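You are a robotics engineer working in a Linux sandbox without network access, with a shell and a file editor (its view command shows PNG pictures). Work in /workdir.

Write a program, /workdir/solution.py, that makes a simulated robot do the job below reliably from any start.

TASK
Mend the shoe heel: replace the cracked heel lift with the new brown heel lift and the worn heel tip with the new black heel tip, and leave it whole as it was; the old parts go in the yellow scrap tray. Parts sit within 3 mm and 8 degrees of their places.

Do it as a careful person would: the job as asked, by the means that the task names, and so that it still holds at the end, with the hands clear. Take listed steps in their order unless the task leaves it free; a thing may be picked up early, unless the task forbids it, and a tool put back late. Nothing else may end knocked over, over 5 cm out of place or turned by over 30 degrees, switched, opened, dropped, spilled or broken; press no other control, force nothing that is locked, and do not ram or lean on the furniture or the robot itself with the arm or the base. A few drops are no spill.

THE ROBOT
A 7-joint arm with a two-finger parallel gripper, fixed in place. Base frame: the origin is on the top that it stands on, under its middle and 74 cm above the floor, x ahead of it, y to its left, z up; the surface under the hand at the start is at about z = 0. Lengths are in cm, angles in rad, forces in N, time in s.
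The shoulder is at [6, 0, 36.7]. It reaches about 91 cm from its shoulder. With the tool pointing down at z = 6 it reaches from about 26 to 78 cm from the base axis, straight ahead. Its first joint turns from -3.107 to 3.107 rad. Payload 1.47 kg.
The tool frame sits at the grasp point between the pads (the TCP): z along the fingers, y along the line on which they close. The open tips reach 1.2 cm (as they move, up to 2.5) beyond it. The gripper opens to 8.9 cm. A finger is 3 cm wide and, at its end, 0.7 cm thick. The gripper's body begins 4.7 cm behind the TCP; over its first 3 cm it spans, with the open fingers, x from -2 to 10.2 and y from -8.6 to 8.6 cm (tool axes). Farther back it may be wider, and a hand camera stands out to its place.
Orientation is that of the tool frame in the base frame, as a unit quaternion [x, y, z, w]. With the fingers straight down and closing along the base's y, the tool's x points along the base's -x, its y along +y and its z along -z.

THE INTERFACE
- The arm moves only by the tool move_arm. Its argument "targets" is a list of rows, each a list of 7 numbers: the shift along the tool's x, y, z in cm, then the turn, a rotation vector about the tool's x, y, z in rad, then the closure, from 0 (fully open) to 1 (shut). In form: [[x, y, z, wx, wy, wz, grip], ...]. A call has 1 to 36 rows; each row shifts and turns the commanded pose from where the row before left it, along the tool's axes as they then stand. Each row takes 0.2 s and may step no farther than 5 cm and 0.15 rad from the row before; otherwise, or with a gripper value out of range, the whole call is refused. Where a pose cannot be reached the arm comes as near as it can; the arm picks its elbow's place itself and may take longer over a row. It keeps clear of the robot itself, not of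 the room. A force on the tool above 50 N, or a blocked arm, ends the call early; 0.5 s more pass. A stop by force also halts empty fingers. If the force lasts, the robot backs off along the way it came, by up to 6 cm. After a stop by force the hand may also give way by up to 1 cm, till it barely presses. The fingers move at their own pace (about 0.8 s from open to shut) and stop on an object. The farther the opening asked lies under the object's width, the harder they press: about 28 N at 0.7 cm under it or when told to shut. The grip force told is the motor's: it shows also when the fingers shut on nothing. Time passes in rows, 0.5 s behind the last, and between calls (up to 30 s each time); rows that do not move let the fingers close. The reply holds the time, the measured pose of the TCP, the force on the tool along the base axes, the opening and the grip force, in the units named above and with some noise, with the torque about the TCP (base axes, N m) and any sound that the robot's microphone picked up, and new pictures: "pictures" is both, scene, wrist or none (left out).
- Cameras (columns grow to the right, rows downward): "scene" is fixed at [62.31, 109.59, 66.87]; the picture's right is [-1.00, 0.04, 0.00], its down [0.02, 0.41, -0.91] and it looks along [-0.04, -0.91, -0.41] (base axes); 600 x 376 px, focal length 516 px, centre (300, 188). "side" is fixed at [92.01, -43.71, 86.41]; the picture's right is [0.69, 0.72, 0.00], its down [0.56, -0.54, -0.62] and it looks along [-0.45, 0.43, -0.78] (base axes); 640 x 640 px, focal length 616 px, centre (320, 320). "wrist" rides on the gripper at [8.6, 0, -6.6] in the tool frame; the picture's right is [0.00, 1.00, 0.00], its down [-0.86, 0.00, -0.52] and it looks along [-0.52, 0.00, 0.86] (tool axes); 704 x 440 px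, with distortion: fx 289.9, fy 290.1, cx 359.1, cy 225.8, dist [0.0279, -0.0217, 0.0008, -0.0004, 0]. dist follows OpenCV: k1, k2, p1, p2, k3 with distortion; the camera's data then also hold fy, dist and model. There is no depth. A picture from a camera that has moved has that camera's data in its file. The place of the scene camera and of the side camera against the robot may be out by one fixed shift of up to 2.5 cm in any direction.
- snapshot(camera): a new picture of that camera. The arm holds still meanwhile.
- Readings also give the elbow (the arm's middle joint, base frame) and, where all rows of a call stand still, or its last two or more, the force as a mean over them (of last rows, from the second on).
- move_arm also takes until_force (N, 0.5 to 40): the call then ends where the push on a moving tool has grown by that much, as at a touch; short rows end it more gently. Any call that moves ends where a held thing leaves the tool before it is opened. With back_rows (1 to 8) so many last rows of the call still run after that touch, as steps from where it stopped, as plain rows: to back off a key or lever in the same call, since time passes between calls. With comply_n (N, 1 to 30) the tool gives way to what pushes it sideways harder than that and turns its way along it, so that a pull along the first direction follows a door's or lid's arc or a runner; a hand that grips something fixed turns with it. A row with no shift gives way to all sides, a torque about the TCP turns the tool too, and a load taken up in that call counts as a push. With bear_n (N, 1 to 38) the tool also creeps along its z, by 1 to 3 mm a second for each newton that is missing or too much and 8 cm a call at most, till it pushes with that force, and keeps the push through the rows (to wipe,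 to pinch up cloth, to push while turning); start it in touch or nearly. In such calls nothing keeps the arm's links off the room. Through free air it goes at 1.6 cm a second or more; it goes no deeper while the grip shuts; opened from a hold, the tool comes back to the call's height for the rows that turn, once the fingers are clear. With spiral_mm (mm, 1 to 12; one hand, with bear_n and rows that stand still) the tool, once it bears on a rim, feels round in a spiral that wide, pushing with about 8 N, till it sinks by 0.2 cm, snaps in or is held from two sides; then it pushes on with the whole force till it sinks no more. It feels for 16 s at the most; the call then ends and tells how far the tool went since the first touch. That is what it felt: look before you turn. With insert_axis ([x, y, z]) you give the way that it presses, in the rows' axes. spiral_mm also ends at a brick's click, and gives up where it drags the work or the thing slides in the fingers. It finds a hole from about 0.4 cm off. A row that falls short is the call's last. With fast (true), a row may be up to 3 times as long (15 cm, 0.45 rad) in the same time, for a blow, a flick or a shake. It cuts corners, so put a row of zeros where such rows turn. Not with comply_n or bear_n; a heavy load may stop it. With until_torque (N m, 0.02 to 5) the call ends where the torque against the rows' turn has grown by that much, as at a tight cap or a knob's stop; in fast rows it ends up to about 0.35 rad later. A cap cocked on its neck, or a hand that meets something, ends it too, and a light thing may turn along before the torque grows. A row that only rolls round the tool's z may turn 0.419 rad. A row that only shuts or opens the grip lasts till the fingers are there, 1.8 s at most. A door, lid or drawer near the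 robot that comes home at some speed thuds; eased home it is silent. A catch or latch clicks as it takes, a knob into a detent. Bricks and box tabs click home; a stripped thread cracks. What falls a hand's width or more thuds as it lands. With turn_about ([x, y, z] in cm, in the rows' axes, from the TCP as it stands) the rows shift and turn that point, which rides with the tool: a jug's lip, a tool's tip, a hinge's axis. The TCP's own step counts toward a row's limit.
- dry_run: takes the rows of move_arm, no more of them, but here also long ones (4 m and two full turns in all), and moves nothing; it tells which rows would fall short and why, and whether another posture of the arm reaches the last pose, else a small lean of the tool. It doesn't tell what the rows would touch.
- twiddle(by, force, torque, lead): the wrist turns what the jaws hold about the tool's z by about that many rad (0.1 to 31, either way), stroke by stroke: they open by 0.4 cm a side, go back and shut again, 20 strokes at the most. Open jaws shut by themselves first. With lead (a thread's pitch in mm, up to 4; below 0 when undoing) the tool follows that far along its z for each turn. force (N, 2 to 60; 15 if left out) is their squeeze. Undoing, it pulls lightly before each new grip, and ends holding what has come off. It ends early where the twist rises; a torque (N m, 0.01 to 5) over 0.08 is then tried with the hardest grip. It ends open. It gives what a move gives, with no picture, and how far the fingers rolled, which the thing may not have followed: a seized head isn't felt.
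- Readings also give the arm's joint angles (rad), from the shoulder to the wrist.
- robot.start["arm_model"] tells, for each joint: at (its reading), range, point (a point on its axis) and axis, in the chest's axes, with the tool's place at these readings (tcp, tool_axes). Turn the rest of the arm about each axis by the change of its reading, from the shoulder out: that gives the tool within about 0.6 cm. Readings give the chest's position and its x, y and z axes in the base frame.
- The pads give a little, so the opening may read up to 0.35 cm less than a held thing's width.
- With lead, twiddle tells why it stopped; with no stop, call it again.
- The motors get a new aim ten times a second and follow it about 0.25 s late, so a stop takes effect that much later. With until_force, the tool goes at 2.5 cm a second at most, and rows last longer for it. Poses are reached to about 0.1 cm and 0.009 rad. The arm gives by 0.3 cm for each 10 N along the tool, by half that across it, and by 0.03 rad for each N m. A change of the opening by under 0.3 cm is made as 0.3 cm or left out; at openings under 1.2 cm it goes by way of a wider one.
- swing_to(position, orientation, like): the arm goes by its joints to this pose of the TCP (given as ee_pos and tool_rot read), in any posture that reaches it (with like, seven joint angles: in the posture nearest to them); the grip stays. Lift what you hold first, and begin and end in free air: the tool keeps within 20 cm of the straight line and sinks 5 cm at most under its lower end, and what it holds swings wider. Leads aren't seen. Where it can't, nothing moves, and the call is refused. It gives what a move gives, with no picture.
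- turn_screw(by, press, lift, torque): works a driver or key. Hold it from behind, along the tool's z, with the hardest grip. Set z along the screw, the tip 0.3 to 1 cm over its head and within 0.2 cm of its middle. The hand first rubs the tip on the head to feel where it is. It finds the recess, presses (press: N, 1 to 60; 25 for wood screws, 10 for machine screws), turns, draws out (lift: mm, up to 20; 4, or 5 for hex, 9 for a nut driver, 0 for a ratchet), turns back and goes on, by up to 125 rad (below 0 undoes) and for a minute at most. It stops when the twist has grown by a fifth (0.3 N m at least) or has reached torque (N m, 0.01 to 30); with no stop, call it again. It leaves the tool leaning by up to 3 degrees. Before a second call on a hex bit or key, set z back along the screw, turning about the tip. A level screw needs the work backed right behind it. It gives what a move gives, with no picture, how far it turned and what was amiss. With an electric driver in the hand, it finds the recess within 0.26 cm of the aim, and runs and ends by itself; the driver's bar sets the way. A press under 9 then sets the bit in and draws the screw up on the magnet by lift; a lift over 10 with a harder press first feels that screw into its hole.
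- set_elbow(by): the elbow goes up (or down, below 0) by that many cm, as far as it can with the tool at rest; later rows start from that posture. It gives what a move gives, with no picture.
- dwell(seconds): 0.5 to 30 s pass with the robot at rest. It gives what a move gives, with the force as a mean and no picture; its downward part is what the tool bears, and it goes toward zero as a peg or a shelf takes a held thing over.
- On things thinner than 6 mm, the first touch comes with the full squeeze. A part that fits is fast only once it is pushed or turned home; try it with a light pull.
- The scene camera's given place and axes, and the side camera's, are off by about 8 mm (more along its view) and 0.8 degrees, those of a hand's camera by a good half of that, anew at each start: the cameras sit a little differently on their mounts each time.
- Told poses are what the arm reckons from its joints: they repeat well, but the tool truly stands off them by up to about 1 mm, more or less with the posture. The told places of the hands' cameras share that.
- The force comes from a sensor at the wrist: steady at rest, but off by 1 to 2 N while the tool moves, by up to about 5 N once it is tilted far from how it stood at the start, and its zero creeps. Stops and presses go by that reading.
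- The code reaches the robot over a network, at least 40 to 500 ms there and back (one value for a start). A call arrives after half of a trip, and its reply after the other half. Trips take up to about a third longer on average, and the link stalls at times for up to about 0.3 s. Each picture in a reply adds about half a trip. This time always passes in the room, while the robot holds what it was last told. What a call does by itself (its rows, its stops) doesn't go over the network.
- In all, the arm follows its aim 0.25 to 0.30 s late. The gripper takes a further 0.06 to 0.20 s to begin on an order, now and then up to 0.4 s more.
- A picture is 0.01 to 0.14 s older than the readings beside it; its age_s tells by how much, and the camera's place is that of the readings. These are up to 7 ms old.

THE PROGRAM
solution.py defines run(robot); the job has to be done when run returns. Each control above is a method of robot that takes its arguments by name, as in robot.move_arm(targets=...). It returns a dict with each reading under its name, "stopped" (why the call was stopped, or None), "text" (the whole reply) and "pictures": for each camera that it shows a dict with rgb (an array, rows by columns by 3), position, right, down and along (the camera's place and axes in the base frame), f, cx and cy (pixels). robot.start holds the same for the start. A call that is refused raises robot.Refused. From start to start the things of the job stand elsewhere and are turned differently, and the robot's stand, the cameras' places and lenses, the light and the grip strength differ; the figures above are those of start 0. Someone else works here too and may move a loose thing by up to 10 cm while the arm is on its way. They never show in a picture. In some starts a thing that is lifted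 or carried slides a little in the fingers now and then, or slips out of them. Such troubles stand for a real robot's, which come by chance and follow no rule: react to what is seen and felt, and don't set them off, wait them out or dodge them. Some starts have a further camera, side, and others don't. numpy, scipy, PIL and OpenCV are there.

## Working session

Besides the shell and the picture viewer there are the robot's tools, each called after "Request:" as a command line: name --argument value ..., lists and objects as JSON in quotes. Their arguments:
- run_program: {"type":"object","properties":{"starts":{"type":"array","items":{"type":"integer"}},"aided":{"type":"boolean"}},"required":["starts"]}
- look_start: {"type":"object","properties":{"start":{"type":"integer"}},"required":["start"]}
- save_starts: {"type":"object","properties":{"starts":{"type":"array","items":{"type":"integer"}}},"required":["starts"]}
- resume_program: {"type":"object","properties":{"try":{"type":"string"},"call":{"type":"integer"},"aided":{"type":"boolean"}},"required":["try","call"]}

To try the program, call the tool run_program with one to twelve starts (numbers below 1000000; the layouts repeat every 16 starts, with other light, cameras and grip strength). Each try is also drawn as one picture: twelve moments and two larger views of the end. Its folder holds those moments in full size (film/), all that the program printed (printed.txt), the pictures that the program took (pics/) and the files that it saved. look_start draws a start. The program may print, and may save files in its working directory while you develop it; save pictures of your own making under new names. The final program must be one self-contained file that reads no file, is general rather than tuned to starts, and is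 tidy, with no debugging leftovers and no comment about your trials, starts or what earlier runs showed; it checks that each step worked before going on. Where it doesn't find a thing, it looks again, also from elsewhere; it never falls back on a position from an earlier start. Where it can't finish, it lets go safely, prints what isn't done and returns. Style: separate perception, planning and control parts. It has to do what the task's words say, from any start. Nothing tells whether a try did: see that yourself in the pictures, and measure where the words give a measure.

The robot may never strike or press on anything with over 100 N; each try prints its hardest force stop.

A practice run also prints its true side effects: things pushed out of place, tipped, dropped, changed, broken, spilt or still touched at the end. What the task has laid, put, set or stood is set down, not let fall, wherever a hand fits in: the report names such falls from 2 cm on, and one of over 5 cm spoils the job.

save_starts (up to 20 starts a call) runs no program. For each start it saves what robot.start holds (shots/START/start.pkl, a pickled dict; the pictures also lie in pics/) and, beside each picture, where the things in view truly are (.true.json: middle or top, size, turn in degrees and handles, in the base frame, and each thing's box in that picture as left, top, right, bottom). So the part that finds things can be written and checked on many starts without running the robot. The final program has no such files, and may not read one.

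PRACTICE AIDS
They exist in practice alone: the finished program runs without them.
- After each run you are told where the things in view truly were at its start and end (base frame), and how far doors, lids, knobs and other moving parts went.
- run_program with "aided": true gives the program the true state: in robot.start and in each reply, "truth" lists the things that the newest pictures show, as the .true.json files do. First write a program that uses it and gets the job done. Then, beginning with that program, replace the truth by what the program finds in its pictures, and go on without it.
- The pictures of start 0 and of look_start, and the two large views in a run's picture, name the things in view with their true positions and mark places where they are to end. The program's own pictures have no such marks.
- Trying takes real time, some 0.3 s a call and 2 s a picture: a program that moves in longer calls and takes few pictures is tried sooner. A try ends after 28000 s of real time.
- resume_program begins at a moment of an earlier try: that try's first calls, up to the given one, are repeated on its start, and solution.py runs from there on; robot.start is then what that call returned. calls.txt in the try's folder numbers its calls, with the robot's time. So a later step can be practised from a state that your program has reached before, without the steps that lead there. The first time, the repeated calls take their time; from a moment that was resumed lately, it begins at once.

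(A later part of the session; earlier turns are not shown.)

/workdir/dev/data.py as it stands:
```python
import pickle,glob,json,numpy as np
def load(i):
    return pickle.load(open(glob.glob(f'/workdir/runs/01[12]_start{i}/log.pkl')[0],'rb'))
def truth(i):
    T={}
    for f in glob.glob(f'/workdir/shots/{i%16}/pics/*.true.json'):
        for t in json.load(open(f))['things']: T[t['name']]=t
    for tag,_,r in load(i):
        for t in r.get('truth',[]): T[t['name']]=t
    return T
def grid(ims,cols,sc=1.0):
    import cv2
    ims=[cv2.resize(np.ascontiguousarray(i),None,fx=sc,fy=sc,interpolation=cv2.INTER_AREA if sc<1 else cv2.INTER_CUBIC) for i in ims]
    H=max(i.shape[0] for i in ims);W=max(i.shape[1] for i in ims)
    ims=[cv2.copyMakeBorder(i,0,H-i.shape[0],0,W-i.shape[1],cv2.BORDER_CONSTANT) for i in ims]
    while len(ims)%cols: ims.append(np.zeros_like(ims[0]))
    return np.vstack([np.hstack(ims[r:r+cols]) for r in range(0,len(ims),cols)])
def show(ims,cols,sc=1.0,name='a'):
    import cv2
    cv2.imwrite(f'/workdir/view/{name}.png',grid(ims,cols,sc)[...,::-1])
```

```bash
cd /workdir/src; cat > p1_base.py <<'E'
"""Mend a shoe heel: renew its cracked lift and its worn tip, and scrap the old parts.

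The heel is a stack on two pins. The worn tip, the sound cream lift and the cracked lift come
off in turn; the brown lift, the cream lift and the black tip go on, and the tip is pressed home.

Sections: shapes, perception, planning, control, and the job that ties them together.
Lengths are in cm, angles in rad and forces in N. A pose on a level surface is [x, y, yaw].
"""
from dataclasses import dataclass

import cv2
import numpy as np
from scipy.optimize import least_squares
from scipy.spatial.transform import Rotation

# ==================================================================================================
# Shapes
# ==================================================================================================

UP = np.array([0.0, 0.0, 1.0])
SHOULDER = np.array([6.0, 0.0, 36.7])
FULL_OPENING = 8.9

THICKNESS = 0.9                 # of every lift and tip
HOLE_PLACES = (-1.3, 1.1)       # along a lift, from its middle
HOLE_RADIUS = 0.27
HEEL_TOP = 13.2                 # of the whole heel, over the table
TRAY_HALF = np.array([6.5, 8.5])
TRAY_FLOOR = 0.4
TRAY_RIM = 2.5

# The upturned shoe, with x from the heel's middle towards its back: x, half width, top, underside.
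SHOE = np.array([(-22.2, 0.1, 12.4, 11.0), (-21.0, 1.3, 12.5, 10.5), (-19.0, 2.7, 12.7, 9.8),
                 (-16.0, 3.8, 12.9, 9.0), (-13.0, 4.15, 12.9, 8.2), (-10.0, 3.9, 12.6, 7.5),
                 (-7.0, 3.2, 11.3, 6.0), (-4.0, 2.9, 10.2, 4.5), (0.0, 2.9, 9.6, 3.2),
                 (1.5, 2.5, 9.6, 3.2), (2.9, 0.3, 9.6, 3.2)])
STRAP_X = -10.2
PLATE = (-13.0, 1.0, 4.75, 0.6)  # the foot of the shoe's stand: x from, x to, half width, height


class Stuck(Exception):
    """The job cannot go on."""


def wrap(angle):
    return (angle + np.pi) % (2 * np.pi) - np.pi


def heading(yaw):
    return np.array([np.cos(yaw), np.sin(yaw), 0.0])


def bearing(point):
    """Direction of a point as seen from the shoulder."""
    return np.arctan2(point[1] - SHOULDER[1], point[0] - SHOULDER[0])


def about_z(yaw):
    c, s = np.cos(yaw), np.sin(yaw)
    return np.array([[c, -s, 0.0], [s, c, 0.0], [0.0, 0.0, 1.0]])


def tool_axes(yaw, lean=0.0):
    """Fingers down with the camera towards yaw; a positive lean swings the fingers that way."""
    down = about_z(yaw) @ np.diag([1.0, -1.0, -1.0])
    return down @ Rotation.from_rotvec([0.0, lean, 0.0]).as_matrix()


def at_height(pose, z):
    return np.array([pose[0], pose[1], z])


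def place(points, pose):
    """Points given in the axes of a level pose, in the base frame."""
    return np.asarray(points, float) @ about_z(pose[2]).T + at_height(pose, 0.0)


def unplace(points, pose):
    return (np.asarray(points, float) - at_height(pose, 0.0)) @ about_z(pose[2])


def level_grid(centre, half, step, z):
    """A square of level points; rows run along y and columns along x."""
    ticks = np.arange(-round(half / step), round(half / step) + 1) * step
    x, y = np.meshgrid(centre[0] + ticks, centre[1] + ticks)
    return np.stack([x, y, np.full_like(x, z)], axis=-1)


def finger_reach(opening):
    """How far the fingertips stand beyond the TCP."""
    return float(np.interp(opening, (0.0, 1.5, 2.7, 4.4, 4.9, 5.8, 7.1, 8.9),
                           (2.46, 2.53, 2.52, 2.39, 2.35, 2.18, 1.87, 1.26)))


def shoe_profile(x):
    """Half width, top and underside of the shoe at x."""
    return [np.interp(x, SHOE[:, 0], SHOE[:, k], left=0.0, right=0.0) for k in (1, 2, 3)]


class Part:
    """A D-shaped lift or tip. Its x axis points to the round end; `level` is its place in the heel,
    counted down from the tip."""

    def __init__(self, name, length, width, level):
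        self.name, self.length, self.width, self.level = name, length, width, level
        self.has_holes = level > 0
        radius = width / 2
        hub = length / 2 - radius
        corner = 0.955 * radius
        turn = np.linspace(-np.pi / 2, np.pi / 2, 25)
        along = np.linspace(-length / 2 + 0.25, hub - 0.3, 8)
        side = np.interp(along, (-length / 2, hub), (corner, radius))
        across = np.linspace(-corner + 0.25, corner - 0.25, 15)
        taper = np.arctan2(radius - corner, hub + length / 2)
        x = np.r_[hub + radius * np.cos(turn), along, along, np.full(15, -length / 2)]
        y = np.r_[radius * np.sin(turn), side, -side, across]
        self.outline = np.c_[x, y, np.zeros_like(x)]
        self.facing = np.r_[turn, np.full(8, np.pi / 2 + taper), np.full(8, -np.pi / 2 - taper),
                            np.full(15, np.pi)]


WORN = Part("worn heel tip", 4.8, 4.65, 0)
BLACK = Part("black heel tip", 4.8, 4.65, 0)
CREAM = Part("cream heel lift", 5.0, 4.84, 1)
CRACKED = Part("cracked heel lift", 5.2, 5.0, 2)
BROWN = Part("brown heel lift", 5.2, 5.0, 2)

E
cat > p2_see.py <<'E'

# ==================================================================================================
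# Perception
# ==================================================================================================

class View:
    """A picture and its camera. `mount` corrects the camera's told place (shift, then turn, in its
    own axes); all views of the hand camera share one such array."""

    def __init__(self, picture, mount=None):
        self.rgb = np.asarray(picture["rgb"])
        self.mount = np.zeros(6) if mount is None else mount
        self.told_origin = np.array(picture["position"], float)
        self.told_axes = np.column_stack([picture["right"], picture["down"], picture["along"]])
        self.focal = np.array([picture["f"], picture.get("fy", picture["f"])], float)
        self.centre = np.array([picture["cx"], picture["cy"]], float)
        self.distortion = np.array(picture.get("dist", np.zeros(5)), float)
        self.smooth = cv2.GaussianBlur(self.rgb.astype(np.float32), (0, 0), 0.8)
        self.log = np.log(self.smooth + 4.0)
        red, green, blue = np.moveaxis(self.log, -1, 0)
        self.colour = np.stack([(red + green + blue) / 3, red - green, green - blue], axis=-1)
        self.clear = np.zeros(self.rgb.shape[:2], np.uint8)
        self.clear[2:-2, 2:-2] = 1

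    def camera(self, mount=None):
        mount = self.mount if mount is None else mount
        return (self.told_origin + self.told_axes @ mount[:3],
                self.told_axes @ Rotation.from_rotvec(mount[3:]).as_matrix())

    @property
    def origin(self):
        return self.camera()[0]

    def project(self, points, mount=None):
        origin, axes = self.camera(mount)
        local = (points - origin) @ axes
        depth = np.maximum(local[..., 2], 0.01)
        x, y = local[..., 0] / depth, local[..., 1] / depth
        k1, k2, p1, p2, k3 = self.distortion
        r2 = np.minimum(x * x + y * y, 2.6)
        radial = 1 + r2 * (k1 + r2 * (k2 + r2 * k3))
        bent = np.stack([x * radial + 2 * p1 * x * y + p2 * (r2 + 2 * x * x),
                         y * radial + 2 * p2 * x * y + p1 * (r2 + 2 * y * y)], axis=-1)
        return np.clip(bent * self.focal + self.centre, -5000, 5000)

    def rays(self, pixels):
        matrix = np.array([[self.focal[0], 0, self.centre[0]], [0, self.focal[1], self.centre[1]],
                           [0, 0, 1]])
        flat = cv2.undistortPoints(np.array(pixels, float).reshape(-1, 1, 2), matrix, self.distortion)
        rays = np.c_[flat[:, 0], np.ones(len(flat))] @ self.camera()[1].T
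        return rays / np.linalg.norm(rays, axis=1, keepdims=True)

    def read(self, image, pixels):
        """Values of an image of this view at the pixels, and whether each pixel is in clear sight."""
        shape = pixels.shape[:-1]
        where = pixels.astype(np.float32).reshape(shape[0], -1, 2)
        values = cv2.remap(image, where, None, cv2.INTER_LINEAR, borderMode=cv2.BORDER_REPLICATE)
        seen = cv2.remap(self.clear, where, None, cv2.INTER_NEAREST)
        return values.reshape(shape + image.shape[2:]), seen.reshape(shape) > 0

    def colour_at(self, points):
        """Log brightness, redness and yellowness at points of the room, and which are in sight."""
        return self.read(self.colour, self.project(points))

    def hide(self, points):
        """Marks what lies behind the convex hull of the points as out of sight."""
        hull = cv2.convexHull(np.round(self.project(points)).astype(np.int32))
        cv2.fillConvexPoly(self.clear, hull, 0)

    def hide_fingers(self, tcp, axes, opening, margin):
        reach, inner = finger_reach(opening), opening / 2
        finger = [(1.5, inner, reach), (1.5, inner + 0.75, reach), (1.5, inner + 1.35, reach - 1.0),
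                  (1.5, inner + 1.7, -2.3), (1.5, inner, -2.3)]
        link = [(1.5, inner, -1.2), (1.5, inner + 2.0, -1.8), (1.3, 8.7, -5.4), (1.5, 1.5, -5.0)]
        for corners in (np.array(finger), np.array(link)):
            grown = corners + margin * np.sign(corners - corners.mean(axis=0) * (0, 1, 1))
            for side in (1, -1):
                self.hide(np.r_[grown * (1, side, 1), grown * (-1, side, 1)] @ axes.T + tcp)


def best_match(evidence, grid, template, yaws):
    """The pose at which a template, given as weights over its own x and y, best fits a map, and the
    share of its full score that it gets there."""
    step = grid[0, 1, 0] - grid[0, 0, 0]
    patch = level_grid((0.0, 0.0), 25.0, step, 0.0)
    best = (-np.inf, None)
    for yaw in yaws:
        local = patch @ about_z(yaw)
        kernel = template(local[..., 0], local[..., 1]).astype(np.float32)
        score = cv2.filter2D(evidence, -1, kernel / np.abs(kernel).sum(), borderType=cv2.BORDER_CONSTANT)
        row, column = np.unravel_index(score.argmax(), score.shape)
        if score[row, column] > best[0]:
            best = (float(score[row, column]), np.array([*grid[row, column, :2], yaw]))
    return best[1], best[0]


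def colour_map(views, grid, likeness):
    """Mean over the views of a colour's likeness (-1 to 1) on a grid; 0 where no view sees it."""
    total, count = np.zeros(grid.shape[:2]), np.zeros(grid.shape[:2])
    for view in views:
        colour, seen = view.colour_at(grid)
        total += np.where(seen, likeness(colour), 0.0)
        count += seen
    return (total / np.maximum(count, 1)).astype(np.float32)


def ramp(value, low, high):
    return np.clip((value - low) / (high - low), 0.0, 1.0)


def tray_hints(view):
    """Places on the table where a picture shows something like the yellow tray, best first."""
    colour = view.colour - np.median(view.colour, axis=(0, 1))
    yellow = (colour[..., 2] > 0.55) & (colour[..., 1] < 0.45 * colour[..., 2]) & (colour[..., 0] > -0.9)
    _, _, stats, middles = cv2.connectedComponentsWithStats(yellow.astype(np.uint8))
    hints = []
    for pixels, middle in zip(stats[1:, cv2.CC_STAT_AREA], middles[1:]):
        ray = view.rays([middle])[0]
        if ray[2] > -0.1:
            continue
        distance = (TRAY_RIM / 2 - view.origin[2]) / ray[2]
        point = view.origin + distance * ray
        area = pixels * (distance / view.focal[0]) ** 2 / -ray[2]
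        if 40 < area < 700 and 20 < np.hypot(*point[:2]) < 85:
            hints.append((abs(np.log(area / 260)), point))
    return [point for _, point in sorted(hints, key=lambda hint: hint[0])]


def table_colour(views, centre):
    """The most common colour of the level surface round a point."""
    grid = level_grid(centre, 20.0, 0.5, 0.0)
    colours = np.concatenate([colour[seen] for colour, seen in (v.colour_at(grid) for v in views)])
    counts, red, yellow = np.histogram2d(colours[:, 1], colours[:, 2], bins=60, range=[(-0.6, 0.6)] * 2)
    row, column = np.unravel_index(counts.argmax(), counts.shape)
    near = np.hypot(colours[:, 1] - red[row] - 0.01, colours[:, 2] - yellow[column] - 0.01) < 0.04
    return np.median(colours[near], axis=0)


def find_tray(views, table, centre, radius):
    """Pose of the tray, with x along its short side, or None."""
    def likeness(colour):
        tint = colour - table
        return 2 * ramp(tint[..., 2] - np.maximum(tint[..., 1], 0.0), 0.25, 0.5) - 1

    def template(x, y):
        outside = np.maximum(np.abs(x) - TRAY_HALF[0], np.abs(y) - TRAY_HALF[1]) - 0.3
        return np.where(outside < 0, 1.0, -1.0) * (np.abs(outside) < 2.5)

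    grid = level_grid(centre, radius + 12.0, 0.5, TRAY_RIM / 2)
    pose, _ = best_match(colour_map(views, grid, likeness), grid, template, np.radians(np.arange(0, 180, 6)))
    grid = level_grid(pose, 15.0, 0.25, TRAY_RIM / 2)
    yaws = pose[2] + np.radians(np.arange(-6, 7, 1.5))
    pose, score = best_match(colour_map(views, grid, likeness), grid, template, yaws)
    return (pose if score > 0.45 else None), score


def find_shoe(views, table, centre, radius):
    """Rough pose of the heel, from the tan sole that lies level in front of it, or None."""
    def likeness(colour):
        tint = colour - table
        off = np.hypot((tint[..., 1] - 0.21) / 0.13, (tint[..., 2] - 0.28) / 0.17)
        return 2 * ramp(off, 1.3, 0.8) * ramp(tint[..., 0], -0.85, -0.55) - 1

    def template(x, y):
        outside = np.abs(y) - shoe_profile(x)[0]
        outside = np.maximum(outside, np.maximum(SHOE[0, 0] - x, x - SHOE[-1, 0]))
        weight = np.where(outside < 0, 1.0, -0.7 * (outside < 2.0) * (x < -6.0))
        weight[(outside < 0) & (np.abs(x - STRAP_X) < 0.4)] = -1.0
        weight[(outside < 0) & (x > -3.5)] = 0.0
        weight[np.hypot(x, y) < 2.2] = -1.0
        return weight

    height = HEEL_TOP - 0.7
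    grid = level_grid(centre, radius + 22.0, 0.6, height)
    pose, _ = best_match(colour_map(views, grid, likeness), grid, template, np.radians(np.arange(0, 360, 5)))
    grid = level_grid(pose, 27.0, 0.3, height)
    yaws = pose[2] + np.radians(np.arange(-5, 6, 1.25))
    pose, score = best_match(colour_map(views, grid, likeness), grid, template, yaws)
    return (pose if score > 0.4 else None), score

E
cat > ../dev/use.py <<'E'
import sys,glob,pickle,time
sys.path.insert(0,'/workdir/dev')
from data import *
for f in sorted(glob.glob('/workdir/src/p*.py')): exec(compile(open(f).read(),f,'exec'))
np.set_printoptions(precision=2,suppress=True,linewidth=200)
def mkview(m,s,mount,margin=0.5):
    v=View(s['pictures']['wrist'],mount); v.tcp=np.array(m['ee_pos']); v.axes=Rotation.from_quat(m['tool_rot']).as_matrix(); v.opening=m['opening']
    v.hide_fingers(v.tcp,v.axes,v.opening,margin); return v
def tpose(t): return np.array([*t['centre'][:2],np.radians(t['yaw'])])
def perr(p,t,per=2*np.pi):
    if p is None: return None
    q=tpose(t); d=unplace([p[0],p[1],0],q); return np.array([d[0],d[1],np.degrees((p[2]-q[2]+per/2)%per-per/2)])
E
cd ../dev; cat > t3.py <<'E'
from use import *
for i in range(16):
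    L=load(i); T=truth(i); mount=np.zeros(6); tr=np.array(T['yellow scrap tray']['centre'])
    h={k:[np.round((p-tr)[:2],1).tolist() for p in tray_hints(View(pic))] for k,pic in L[0][1]['pictures'].items()}
    V=[mkview(m,s,mount) for t,m,s in L if t=='survey']
    t0=time.time(); tab=table_colour(V,tr); p,s=find_tray(V,tab,tr+[3,-2,0],15); t1=time.time(); q,s2=find_shoe(V,tab,tr,28)
    print(i,h,'\n    ',tab,perr(p,T['yellow scrap tray'],np.pi),round(s,2),perr(q,T['worn heel tip']),round(s2,2),round(t1-t0,1),round(time.time()-t1,1))
E
python t3.py
```

```text
0 {'scene': [[-1.2, 2.7]], 'wrist': [[-0.7, -0.8]], 'side': [[-2.2, 0.1]]} 
     [4.85 0.07 0.18] [0.18 0.18 0.  ] 0.7 [0.14 0.42 1.25] 0.78 0.1 0.1
1 {'scene': [[0.0, 1.2]], 'wrist': [[-0.6, -0.5]], 'side': [[1.3, 2.1]]} 
     [5.12 0.   0.08] [0.  0.  1.5] 0.65 [0.14 0.57 1.25] 0.79 0.1 0.1
2 {'scene': [[-1.4, 1.4]], 'wrist': [[-0.3, -0.5]], 'side': [[-0.3, 0.4]]} 
     [5.11 0.03 0.13] [ 0.  0. -2.] 0.71 [-0.28 -0.    0.  ] 0.86 0.1 0.1
3 {'scene': [[0.6, -1.3]], 'wrist': [[-1.3, -0.7]], 'side': [[1.1, -0.9]]} 
     [5.11 0.04 0.11] [ 0.2  -0.15  0.  ] 0.66 [ 0.57 -0.14  0.  ] 0.69 0.1 0.1
4 {'scene': [[1.0, 3.2]], 'wrist': [[-1.0, -0.5]], 'side': [[0.1, 1.7]]} 
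     [5.18 0.04 0.17] [ 0.   0.  -0.5] 0.69 [-0.21  0.64  2.5 ] 0.71 0.1 0.1
5 {'scene': [[2.8, 1.3]], 'wrist': [[-1.1, -0.8]], 'side': [[0.8, -0.9]]} 
     [5.13 0.04 0.12] [-0.  0. -1.] 0.72 [-0.42  0.28  2.5 ] 0.83 0.1 0.1
6 {'scene': [[3.1, 1.6]], 'wrist': [[-0.8, -0.2]], 'side': [[1.3, 0.3]]} 
     [5.12 0.06 0.17] [ 0.34 -0.09 -1.5 ] 0.71 [0.49 0.07 0.  ] 0.84 0.1 0.1
7 {'scene': [[-1.6, -1.9]], 'wrist': [[-0.6, 0.1]], 'side': [[-3.0, 0.2]]} 
     [5.04 0.13 0.23] [0. 0. 1.] 0.72 [-0.78  0.07  0.  ] 0.84 0.1 0.1
8 {'scene': [[0.0, -0.9]], 'wrist': [[3.9, 0.5]], 'side': [[1.6, -1.0]]} 
     [5.08 0.05 0.18] [ 0.24 -0.26  1.  ] 0.65 [-0.5 -0.3  0. ] 0.68 0.1 0.1
9 {'scene': [[0.7, -0.1]], 'wrist': [[-0.9, -0.1]], 'side': [[0.6, -0.4]]} 
     [5.1  0.07 0.15] [-0.21 -0.14 -1.5 ] 0.66 [0.14 0.42 0.  ] 0.71 0.1 0.1
10 {'scene': [[1.0, 2.4]], 'wrist': [[0.2, 0.1]], 'side': [[0.5, -0.3]]} 
     [4.83 0.05 0.15] [ 1.03 -0.09 -1.  ] 0.52 [-0.57  0.71  0.  ] 0.7 0.1 0.1
11 {'scene': [[-3.1, -1.3]], 'wrist': [[-1.8, -0.7]], 'side': [[-0.3, 2.0]]} 
     [5.15 0.02 0.08] [0.18 0.18 0.  ] 0.72 [0.07 1.34 5.  ] 0.6 0.1 0.1
12 {'scene': [[1.2, -0.1]], 'wrist': [[-0.5, -0.6]], 'side': [[1.9, 1.2]]} 
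     [5.12 0.06 0.16] [0. 0. 0.] 0.72 [-0.    0.42  1.25] 0.67 0.1 0.1
13 {'scene': [[0.2, 6.3]], 'wrist': [[-1.5, 0.5]], 'side': [[0.3, 0.8]]} 
     [5.06 0.05 0.1 ] [ 0.  -0.  -0.5] 0.71 [-0.21  0.07  0.  ] 0.8 0.1 0.1
14 {'scene': [[-5.7, 6.3], [2.4, -3.0]], 'wrist': [[-0.3, 0.7]], 'side': [[1.1, 1.1]]} 
     [5.   0.06 0.13] [ 0.07 -0.5   0.5 ] 0.66 [-0.28  0.57  3.75] 0.82 0.1 0.1
15 {'scene': [[2.4, -4.2]], 'wrist': [[-0.4, 0.4]], 'side': [[1.9, -1.6]]} 
     [5.01 0.07 0.14] [ 0.72 -0.55 -0.5 ] 0.49 [0.5  0.8  3.75] 0.69 0.1 0.1
```

```bash
cd /workdir/dev; cat > t4.py <<'E'
from use import *
ims=[]
for i in (10,15,11):
    L=load(i); T=truth(i); mount=np.zeros(6); tr=np.array(T['yellow scrap tray']['centre'])
    V=[mkview(m,s,mount) for t,m,s in L if t=='survey']; tab=table_colour(V,tr)
    g=level_grid(tr,25,0.25,1.25)
    for v in V:
        im,seen=v.read(v.rgb,v.project(g)); im[~seen]//=3; ims.append(im[::-1])
    for v in V:
        c,seen=v.colour_at(g); t=c-tab; e=np.clip((t[...,2]-np.maximum(t[...,1],0))*255,0,255).astype(np.uint8); ims.append(np.dstack([e]*3)[::-1])
show(ims,8,1,'a')
E
python t4.py
```

```text
(no output)
```

View /workdir/view/a.png

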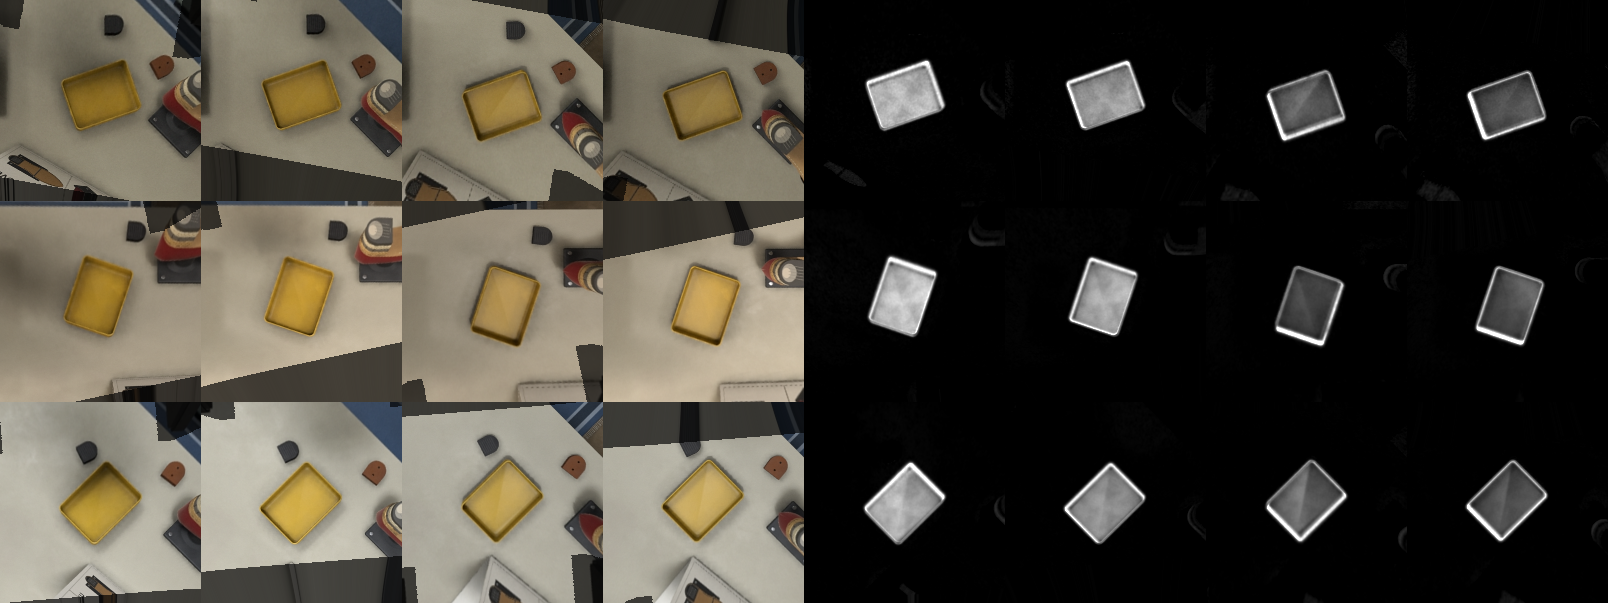

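```bash
cd /workdir/src; sed -i 's/return 2 \* ramp(tint\[..., 2\] - np.maximum(tint\[..., 1\], 0.0), 0.25, 0.5) - 1/return 2 * ramp(tint[..., 2] - 0.8 * np.abs(tint[..., 1]), 0.12, 0.24) - 1/' p2_see.py
cat > p3_fit.py <<'E'

def edge_field(view, grid):
    """Colour edges of a view on a level grid, as strength (0 to 1) times (cos, sin) of twice their
    normal's direction, and where the grid is in sight."""
    step = grid[0, 1, 0] - grid[0, 0, 0]
    image, seen = view.read(view.log, view.project(grid))
    image = cv2.GaussianBlur(image, (0, 0), max(0.1 / step, 0.6))
    dy, dx = np.gradient(image, step, axis=(0, 1))
    xx, yy, xy = (dx * dx).mean(axis=-1), (dy * dy).mean(axis=-1), (dx * dy).mean(axis=-1)
    size = np.sqrt(xx + yy) + 1e-6
    weight = seen / (size * (size + 0.25))
    return weight * (xx - yy), weight * 2 * xy, seen


def find_outlines(views, part, foot, centre, half, yaws=None, step=0.15, count=1):
    """The level poses, with their scores and the best first, at which the part's silhouette lies on
    edges in the views. The part's underside is at the height `foot`."""
    bins = 36
    margin = int(np.ceil(3.8 / step))
    low = level_grid(centre, half + margin * step, step, foot)
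    evidence = np.zeros((bins,) + low.shape[:2], np.float32)
    weight = np.zeros_like(evidence)
    for view in views:
        bottom, top = edge_field(view, low), edge_field(view, low + THICKNESS * UP)
        towards = (view.origin - low).astype(np.float32)
        for k in range(bins):
            angle = 2 * np.pi * k / bins
            side_shows = towards @ heading(angle).astype(np.float32) > 0
            cos, sin, seen = (np.where(side_shows, b, t) for b, t in zip(bottom, top))
            evidence[k] += cos * np.cos(2 * angle) + sin * np.sin(2 * angle)
            weight[k] += seen
    evidence /= np.maximum(weight, 1)

    size = low.shape[0] - 2 * margin
    best, best_yaw = np.full((size, size), -1.0, np.float32), np.zeros((size, size))
    for yaw in np.radians(np.arange(0, 360, 7.5)) if yaws is None else yaws:
        cells = np.round(part.outline @ about_z(yaw).T / step).astype(int) + margin
        kinds = np.round((part.facing + yaw) * bins / (2 * np.pi)).astype(int) % bins
        score = sum(evidence[k, r:r + size, c:c + size] for k, (c, r, _) in zip(kinds, cells)) / len(cells)
        best_yaw[score > best] = yaw
        best = np.maximum(best, score)

    found = []
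    for _ in range(count):
        row, column = np.unravel_index(best.argmax(), best.shape)
        found.append((np.array([*low[row + margin, column + margin, :2], best_yaw[row, column]]),
                      float(best[row, column])))
        cv2.circle(best, (int(column), int(row)), int(2.5 / step), -1.0, -1)
    return found


@dataclass
class Fit:
    """Where a part is: the middle of its underside, its axes, and how well the pictures agree."""
    foot: np.ndarray
    axes: np.ndarray
    support: float = 0.0        # share of the outline in sight that lies on an edge
    in_sight: float = 0.0       # share of the outline that is in sight

    @property
    def pose(self):
        return np.array([self.foot[0], self.foot[1], np.arctan2(self.axes[1, 0], self.axes[0, 0])])

    @property
    def tilt(self):
        return float(np.arccos(np.clip(self.axes[2, 2], -1, 1)))

    def carry(self, points):
        return np.asarray(points, float) @ self.axes.T + self.foot


def level_fit(pose, foot):
    return Fit(at_height(pose, foot), about_z(pose[2]))


def silhouette(part, fit, origin, holes):
    """Points on the part's outline as seen from origin, in its own axes, their outward normals, and
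    the farthest (cm) that an edge should be sought from each."""
    normals = np.c_[np.cos(part.facing), np.sin(part.facing), np.zeros(len(part.facing))]
    eye = (origin - fit.foot) @ fit.axes
    side_shows = ((eye - part.outline) * normals).sum(axis=1) > 0
    points = part.outline + np.outer(~side_shows, THICKNESS * UP)
    reach = np.full(len(points), np.inf)
    if holes:
        ring = np.array([heading(a) for a in np.arange(8) * np.pi / 4])
        for x in HOLE_PLACES:
            points = np.r_[points, HOLE_RADIUS * ring + (x, 0.0, THICKNESS)]
            normals = np.r_[normals, ring]
            reach = np.r_[reach, np.full(len(ring), 0.8 * HOLE_RADIUS)]
    return points, normals, reach


def seek_edges(view, part, fit, mount, span, holes):
    """Seeks an edge across the predicted outline, up to `span` cm from it. Gives the outline's
    points, its normals in the picture, the edge pixels, which were found and which are in sight."""
    points, normals, reach = silhouette(part, fit, view.camera(mount)[0], holes)
    pixels = view.project(fit.carry(points), mount)
    tangent = view.project(fit.carry(points + 0.05 * np.cross(UP, normals)), mount) - pixels
    across = tangent[:, ::-1] * (1, -1) / np.linalg.norm(tangent, axis=1, keepdims=True)
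    scale = np.abs(((view.project(fit.carry(points + 0.05 * normals), mount) - pixels) * across).sum(axis=1))
    limit = np.maximum(np.minimum(span, reach) * scale / 0.05, 2.0)

    steps = int(np.ceil(limit.max() * 2))
    offsets = np.arange(-steps - 2, steps + 3) / 2
    line = pixels[:, None] + offsets[:, None] * across[:, None]
    sideways = across[:, None, ::-1] * (1, -1)
    profile = sum(view.read(view.smooth, line + k * sideways)[0] for k in (-1.2, 0.0, 1.2)) / 3
    seen = view.read(view.smooth, line)[1]
    slope = np.linalg.norm(profile[:, 2:] - profile[:, :-2], axis=-1) / (profile.mean(axis=(1, 2))[:, None] + 20)

    middle, offsets = slope[:, 1:-1], offsets[2:-2]
    near = np.abs(offsets) <= limit[:, None]
    peaks = (middle >= slope[:, :-2]) & (middle > slope[:, 2:]) & near
    merit = np.where(peaks, np.sqrt(middle) * (1 - 0.5 * (offsets / limit[:, None]) ** 2), 0.0)
    rows, pick = np.arange(len(points)), merit.argmax(axis=1)
    before, at, after = (slope[rows, pick + k] for k in range(3))
    shift = offsets[pick] + 0.25 * (before - after) / np.minimum(before - 2 * at + after, -1e-9)
    in_sight = (seen[:, 2:-2] | ~near).all(axis=1)
    found = in_sight & peaks[rows, pick] & (at > 0.025)
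    return points, across, pixels + np.where(found, shift, 0.0)[:, None] * across, found, in_sight


def fit_part(views, part, guess, freedom, holes=False, mount_freedom=0.0, spans=(0.45, 0.3, 0.18, 0.1)):
    """Fits the part's outline to the edges in the views. `freedom` holds the expected errors of the
    guess (shift, then turn, in base axes) and `mount_freedom` those of the hand camera's told place,
    which is then corrected too; zeros hold a value fixed."""
    spread = np.r_[freedom, np.broadcast_to(mount_freedom, 6)]
    free = spread > 0
    mount = views[0].mount

    def unpack(values):
        change = np.zeros(12)
        change[free] = values * spread[free]
        fit = Fit(guess.foot + change[:3], Rotation.from_rotvec(change[3:6]).as_matrix() @ guess.axes)
        return fit, np.where(free[6:], change[6:], mount)

    def misses(values, edges):
        fit, trial = unpack(values)
        return np.concatenate([((view.project(fit.carry(points), trial) - pixels) * across).sum(axis=1)[found]
                               for view, (points, across, pixels, found, _) in zip(views, edges)])

    values = np.r_[np.zeros(6), mount][free] / spread[free]
    for span in spans:
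        fit, trial = unpack(values)
        edges = [seek_edges(view, part, fit, trial, span, holes) for view in views]
        for softness in (span * 12, span * 5):
            weights = 1 / np.sqrt(1 + (misses(values, edges) / max(softness, 0.5)) ** 2)
            values = least_squares(lambda v: np.r_[weights * misses(v, edges), v], values, method="lm").x
    fit, mount[:] = unpack(values)
    in_sight = np.concatenate([edge[4] for edge in edges])
    fit.support = float((np.abs(misses(values, edges)) < 0.9).sum() / max(in_sight.sum(), 1))
    fit.in_sight = float(in_sight.mean())
    return fit

E
cd ../dev; cat > t5.py <<'E'
from use import *
def draw(v,part,fit,holes=False,half=70,k=3):
    p,n,r=silhouette(part,fit,v.origin,holes); uv=v.project(fit.carry(p)); c=np.clip(uv.mean(0).astype(int),half,[704-half,440-half])
    im=v.rgb.copy(); im[v.clear==0]=im[v.clear==0]//2+np.array([0,0,60],np.uint8)
    im=cv2.resize(im[c[1]-half:c[1]+half,c[0]-half:c[0]+half],None,fx=k,fy=k,interpolation=cv2.INTER_CUBIC)
    for q in (uv-c+half+0.5)*k-0.5: cv2.circle(im,(int(round(q[0])),int(round(q[1]))),1,(0,255,0),-1)
    return im
if __name__=='__main__':
  M={}
  for i in range(16):
    L=load(i); T=truth(i); mount=np.zeros(6); W=T['worn heel tip']; tr=np.array(T['yellow scrap tray']['centre'])
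    V=[mkview(m,s,mount) for t,m,s in L if t=='survey']; tab=table_colour(V,tr); q,s2=find_shoe(V,tab,tr,28)
    H=[mkview(m,s,mount) for t,m,s in L if t=='heel']
    t0=time.time()
    single=[find_outlines([v],WORN,12.3,q,2.5,q[2]+np.radians(np.arange(-12,13,3)),0.1,2) for v in H]
    print(i,*[(perr(f[0][0],W).round(1).tolist(),round(f[0][1],2),round(f[1][1],2)) for f in single])
E
python t5.py
```

```text
0 ([-0.5, -0.2, -1.7], 0.73, 0.28) ([0.0, -0.7, -1.7], 0.69, 0.18) ([-0.3, 0.6, -1.7], 0.69, 0.3) ([-0.5, -0.1, -1.7], 0.61, 0.36) ([-0.6, -0.1, 7.3], 0.64, 0.32)
1 ([-0.1, -0.1, 4.2], 0.81, 0.44) ([0.1, -0.0, -1.7], 0.71, 0.27) ([-0.1, -0.2, 1.2], 0.76, 0.26) ([0.1, -0.1, -1.7], 0.73, 0.38) ([-0.3, -0.1, 1.2], 0.82, 0.18)
2 ([-0.0, -0.1, -3.0], 0.81, 0.33) ([0.1, -0.1, 0.0], 0.82, 0.26) ([-0.1, -0.0, 0.0], 0.82, 0.29) ([-0.0, -0.1, 0.0], 0.71, 0.35) ([-0.1, -0.2, 0.0], 0.87, 0.38)
3 ([0.1, -0.3, 0.0], 0.84, 0.26) ([0.4, 0.1, 0.0], 0.84, 0.37) ([-0.1, -0.1, 0.0], 0.83, 0.28) ([0.1, -0.2, 0.0], 0.76, 0.3) ([0.2, -0.2, 0.0], 0.88, 0.31)
4 ([0.1, -0.6, -0.5], 0.8, 0.22) ([0.6, -0.0, -0.5], 0.85, 0.25) ([-0.4, -0.3, -0.5], 0.82, 0.35) ([0.1, -0.5, -0.5], 0.73, 0.33) ([0.1, -0.5, -0.5], 0.8, 0.27)
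5 ([-0.0, -0.4, -0.5], 0.84, 0.29) ([0.4, -0.1, -0.5], 0.84, 0.25) ([-0.2, -0.2, -0.5], 0.84, 0.33) ([-0.0, -0.4, -0.5], 0.79, 0.34) ([0.1, -0.4, -0.5], 0.83, 0.31)
6 ([-0.4, -0.0, 0.0], 0.84, 0.29) ([0.0, -0.8, 0.0], 0.71, 0.2) ([0.1, 0.8, 0.0], 0.69, 0.32) ([-0.4, 0.1, -3.0], 0.71, 0.35) ([-0.7, -0.0, 0.0], 0.72, 0.27)
7 ([-0.0, 0.4, 3.0], 0.86, 0.33) ([-0.4, 0.3, 3.0], 0.82, 0.25) ([0.3, 0.0, 0.0], 0.84, 0.27) ([-0.0, 0.4, 0.0], 0.76, 0.38) ([-0.0, 0.4, 0.0], 0.9, 0.26)
8 ([-0.3, 0.4, 0.0], 0.84, 0.29) ([-0.5, -0.3, 0.0], 0.83, 0.31) ([0.4, 0.4, 0.0], 0.81, 0.33) ([-0.2, 0.4, 0.0], 0.84, 0.36) ([-0.3, 0.3, 0.0], 0.85, 0.25)
9 ([-0.8, 0.2, 0.0], 0.78, 0.25) ([-0.5, -0.9, 0.0], 0.71, 0.21) ([0.0, 0.8, 0.0], 0.69, 0.31) ([-1.0, 0.3, 3.0], 0.66, 0.14) ([-1.2, 0.1, 0.0], 0.74, 0.27)
10 ([0.6, 0.1, 0.0], 0.76, 0.38) ([0.2, 0.8, 3.0], 0.77, 0.24) ([0.2, -0.6, -3.0], 0.73, 0.26) ([0.5, 0.1, -6.0], 0.68, 0.43) ([0.7, 0.1, -3.0], 0.78, 0.24)
11 ([-0.4, 0.1, 2.0], 0.87, 0.23) ([-0.3, -0.6, 2.0], 0.86, 0.3) ([0.1, 0.8, 2.0], 0.78, 0.31) ([-0.5, 0.2, -1.0], 0.78, 0.22) ([-0.6, 0.2, -1.0], 0.83, 0.24)
12 ([0.1, -0.4, -1.7], 0.87, 0.28) ([0.2, -0.1, 1.2], 0.83, 0.28) ([-0.2, -0.1, -1.7], 0.81, 0.27) ([0.1, -0.2, 1.2], 0.83, 0.32) ([-0.0, -0.3, -1.7], 0.88, 0.24)
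13 ([-0.6, 0.2, 3.0], 0.69, 0.31) ([-0.3, -0.1, 0.0], 0.77, 0.21) ([0.2, 0.4, 0.0], 0.76, 0.29) ([-0.4, 0.3, -3.0], 0.66, 0.35) ([-0.2, 0.2, -3.0], 0.73, 0.25)
14 ([0.4, 0.1, 0.8], 0.85, 0.29) ([0.1, 0.2, 0.8], 0.83, 0.23) ([0.2, -0.2, 0.8], 0.8, 0.29) ([0.4, 0.1, 0.8], 0.79, 0.32) ([0.3, -0.0, 0.8], 0.88, 0.24)
15 ([0.2, 0.1, 0.8], 0.81, 0.29) ([0.1, 0.6, 0.8], 0.84, 0.21) ([0.1, -0.6, 0.8], 0.77, 0.31) ([0.3, 0.0, -2.3], 0.75, 0.32) ([0.5, 0.0, 0.8], 0.79, 0.26)
```

```bash
cd /workdir/src; python - <<'E'
s=open('p3_fit.py').read()
s=s.replace('''def fit_part(views, part, guess, freedom, holes=False, mount_freedom=0.0, spans=(0.45, 0.3, 0.18, 0.1)):
    """Fits the part's outline to the edges in the views. `freedom` holds the expected errors of the
    guess (shift, then turn, in base axes) and `mount_freedom` those of the hand camera's told place,
    which is then corrected too; zeros hold a value fixed."""
''','''def fit_part(views, part, guess, freedom, holes=False, mount_freedom=0.0, sightings=None):
    """Fits the part's outline to the edges in the views. `freedom` holds the expected errors of the
    guess (shift, then turn, in base axes) and `mount_freedom` those of the hand camera's told place,
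    which is then corrected too; zeros hold a value fixed. `sightings` are fits to the single views,
    to begin from where these disagree."""
''')
s=s.replace('''    for span in spans:
        fit, trial = unpack(values)
        edges = [seek_edges(view, part, fit, trial, span, holes) for view in views]
        for softness in (span * 12, span * 5):
            weights = 1 / np.sqrt(1 + (misses(values, edges) / max(softness, 0.5)) ** 2)
''','''    for span in (0.4, 0.28, 0.18, 0.1):
        fit, trial = unpack(values)
        if sightings:
            edges = [seek_edges(view, part, own, trial, 0.1, holes) for view, own in zip(views, sightings)]
        else:
            edges = [seek_edges(view, part, fit, trial, span, holes) for view in views]
        for softness in (50.0, 2.0, 1.0) if sightings else (12 * span, 5 * span):
            weights = 1 / np.sqrt(1 + (misses(values, edges) / softness) ** 2)
''')
s=s.replace('''            values = least_squares(lambda v: np.r_[weights * misses(v, edges), v], values, method="lm").x
''','''            values = least_squares(lambda v: np.r_[weights * misses(v, edges), v], values, method="lm").x
        sightings = None
''')
open('p3_fit.py','w').write(s)
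E
cd ../dev; cat > t6.py <<'E'
from t5 import *
M={}; ims=[]
for i in range(16):
    L=load(i); T=truth(i); mount=np.zeros(6); W=T['worn heel tip']; q=tpose(W)+[0.4,-0.4,0.04]
    H=[mkview(m,s,mount,0.3) for t,m,s in L if t=='heel']
    t0=time.time()
    S=[]
    for v in H:
        p,sc=find_outlines([v],WORN,12.3,q,2.5,q[2]+np.radians(np.arange(-12,13,3)),0.1)[0]
        S.append(fit_part([v],WORN,level_fit(p,12.3),[.3,.3,.5,0,0,.05]))
    f=fit_part(H,WORN,level_fit(S[0].pose,12.3),[1,1,.03,0,0,.1],mount_freedom=[.3]*3+[.006]*3,sightings=S)
    M[i]=mount
    A=[mkview(m,s,mount,0.1) for t,m,s in L if t=='around']; g=fit_part(A,WORN,f,[.3,.3,.03,0,0,.05])
    print(i,np.array([s.support for s in S]),'joint',perr(f.pose,W),f.foot[2].round(2),round(f.support,2),'mount',mount[:3],np.degrees(mount[3:]),'around',perr(g.pose,W),round(g.support,2),round(time.time()-t0,1))
    if i in (0,6,9,10): ims+=[draw(v,WORN,f,k=2) for v in H]+[draw(A[0],WORN,g,k=2)]
pickle.dump(M,open('mounts.pkl','wb')); show(ims,6,1,'a')
E
python t6.py
```

```text
0 [0.66 0.66 0.55 0.39 0.64] joint [ 0.09  0.02 -0.8 ] 12.3 0.41 mount [0.19 0.78 0.19] [ 0.89 -0.01  0.24] around [ 0.32 -0.08 -0.82] 0.48 0.3
1 [0.8  0.46 0.88 0.77 0.38] joint [ 0.02 -0.29  0.4 ] 12.3 0.56 mount [ 0.02 -0.12 -0.5 ] [-0.58 -0.26 -0.9 ] around [ 0.23 -0.1   0.31] 0.91 0.3
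2 [1.   0.91 1.   0.95 1.  ] joint [-0.01 -0.01 -0.2 ] 12.3 0.95 mount [ 0.11  0.06 -0.01] [ 0.12  0.06 -0.02] around [-0.02 -0.02 -0.73] 0.88 0.2
3 [1.   0.88 0.98 1.   1.  ] joint [ 0.1   0.03 -0.07] 12.3 0.96 mount [0.1  0.01 0.33] [0.09 0.54 0.45] around [ 0.07  0.01 -0.6 ] 0.93 0.2
4 [0.96 0.91 0.95 0.91 0.96] joint [ 0.04 -0.01  0.01] 12.3 0.94 mount [ 0.41 -0.15  0.43] [-0.25  0.36 -0.25] around [-0.02 -0.01  0.64] 0.93 0.2
5 [1.   0.91 0.77 0.98 0.95] joint [ 0.06 -0.06 -0.  ] 12.3 0.91 mount [ 0.32 -0.11  0.26] [-0.45 -0.05  0.07] around [ 0.   -0.08 -0.94] 0.84 0.2
6 [0.95 0.38 0.45 0.89 0.39] joint [ 0.09 -0.02 -0.06] 12.29 0.96 mount [-0.1   0.36 -0.69] [-0.05  0.16 -0.06] around [ 0.04 -0.02 -0.81] 0.91 0.3
7 [0.93 0.84 0.98 0.95 1.  ] joint [-0.09  0.03  0.19] 12.3 0.94 mount [-0.31 -0.17  0.11] [-0.37 -0.18 -0.05] around [-0.15  0.02 -0.16] 0.91 0.2
8 [1.   0.89 0.98 1.   0.98] joint [ 0.04 -0.08 -0.02] 12.3 0.96 mount [-0.42  0.27 -0.02] [-0.04 -0.06 -0.14] around [ 0.03 -0.1  -0.19] 0.88 0.2
9 [0.5  0.66 0.68 0.52 0.61] joint [ 0.04 -0.12  0.  ] 12.3 0.49 mount [-0.12  1.17  0.64] [ 1.21 -0.43 -0.62] around [-0.21 -0.17  0.36] 0.5 0.3
10 [0.73 0.89 0.93 0.79 1.  ] joint [0.01 0.06 1.27] 12.3 0.65 mount [-0.07 -0.72 -0.54] [-0.38 -0.16 -0.05] around [0.03 0.08 1.97] 0.55 0.3
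11 [0.93 0.93 1.   1.   1.  ] joint [ 0.11 -0.   -0.09] 12.3 0.97 mount [-0.28  0.57 -0.02] [0.04 0.32 0.07] around [ 0.13 -0.01 -0.17] 1.0 0.2
12 [0.98 0.86 0.98 0.98 1.  ] joint [-0.02 -0.03  0.11] 12.3 0.96 mount [ 0.13  0.   -0.18] [ 0.11  0.39 -0.03] around [-0.   -0.05 -0.7 ] 0.86 0.2
13 [0.61 0.89 0.96 0.88 0.96] joint [ 0.02  0.02 -0.1 ] 12.3 0.91 mount [-0.19  0.06 -0.28] [-0.33 -0.12 -0.27] around [ 0.01  0.01 -0.69] 0.84 0.2
14 [0.95 0.88 0.91 1.   0.95] joint [ 0.06 -0.02  0.21] 12.3 0.95 mount [-0.05 -0.14 -0.17] [ 0.31 -0.14  0.13] around [-0.05 -0.03 -0.03] 0.8 0.2
15 [0.73 0.93 0.77 0.98 0.98] joint [-0.08 -0.02 -0.05] 12.3 0.93 mount [ 0.06 -0.54 -0.69] [ 0.16 -0.43 -0.18] around [-0.08 -0.02  0.23] 0.96 0.2
```

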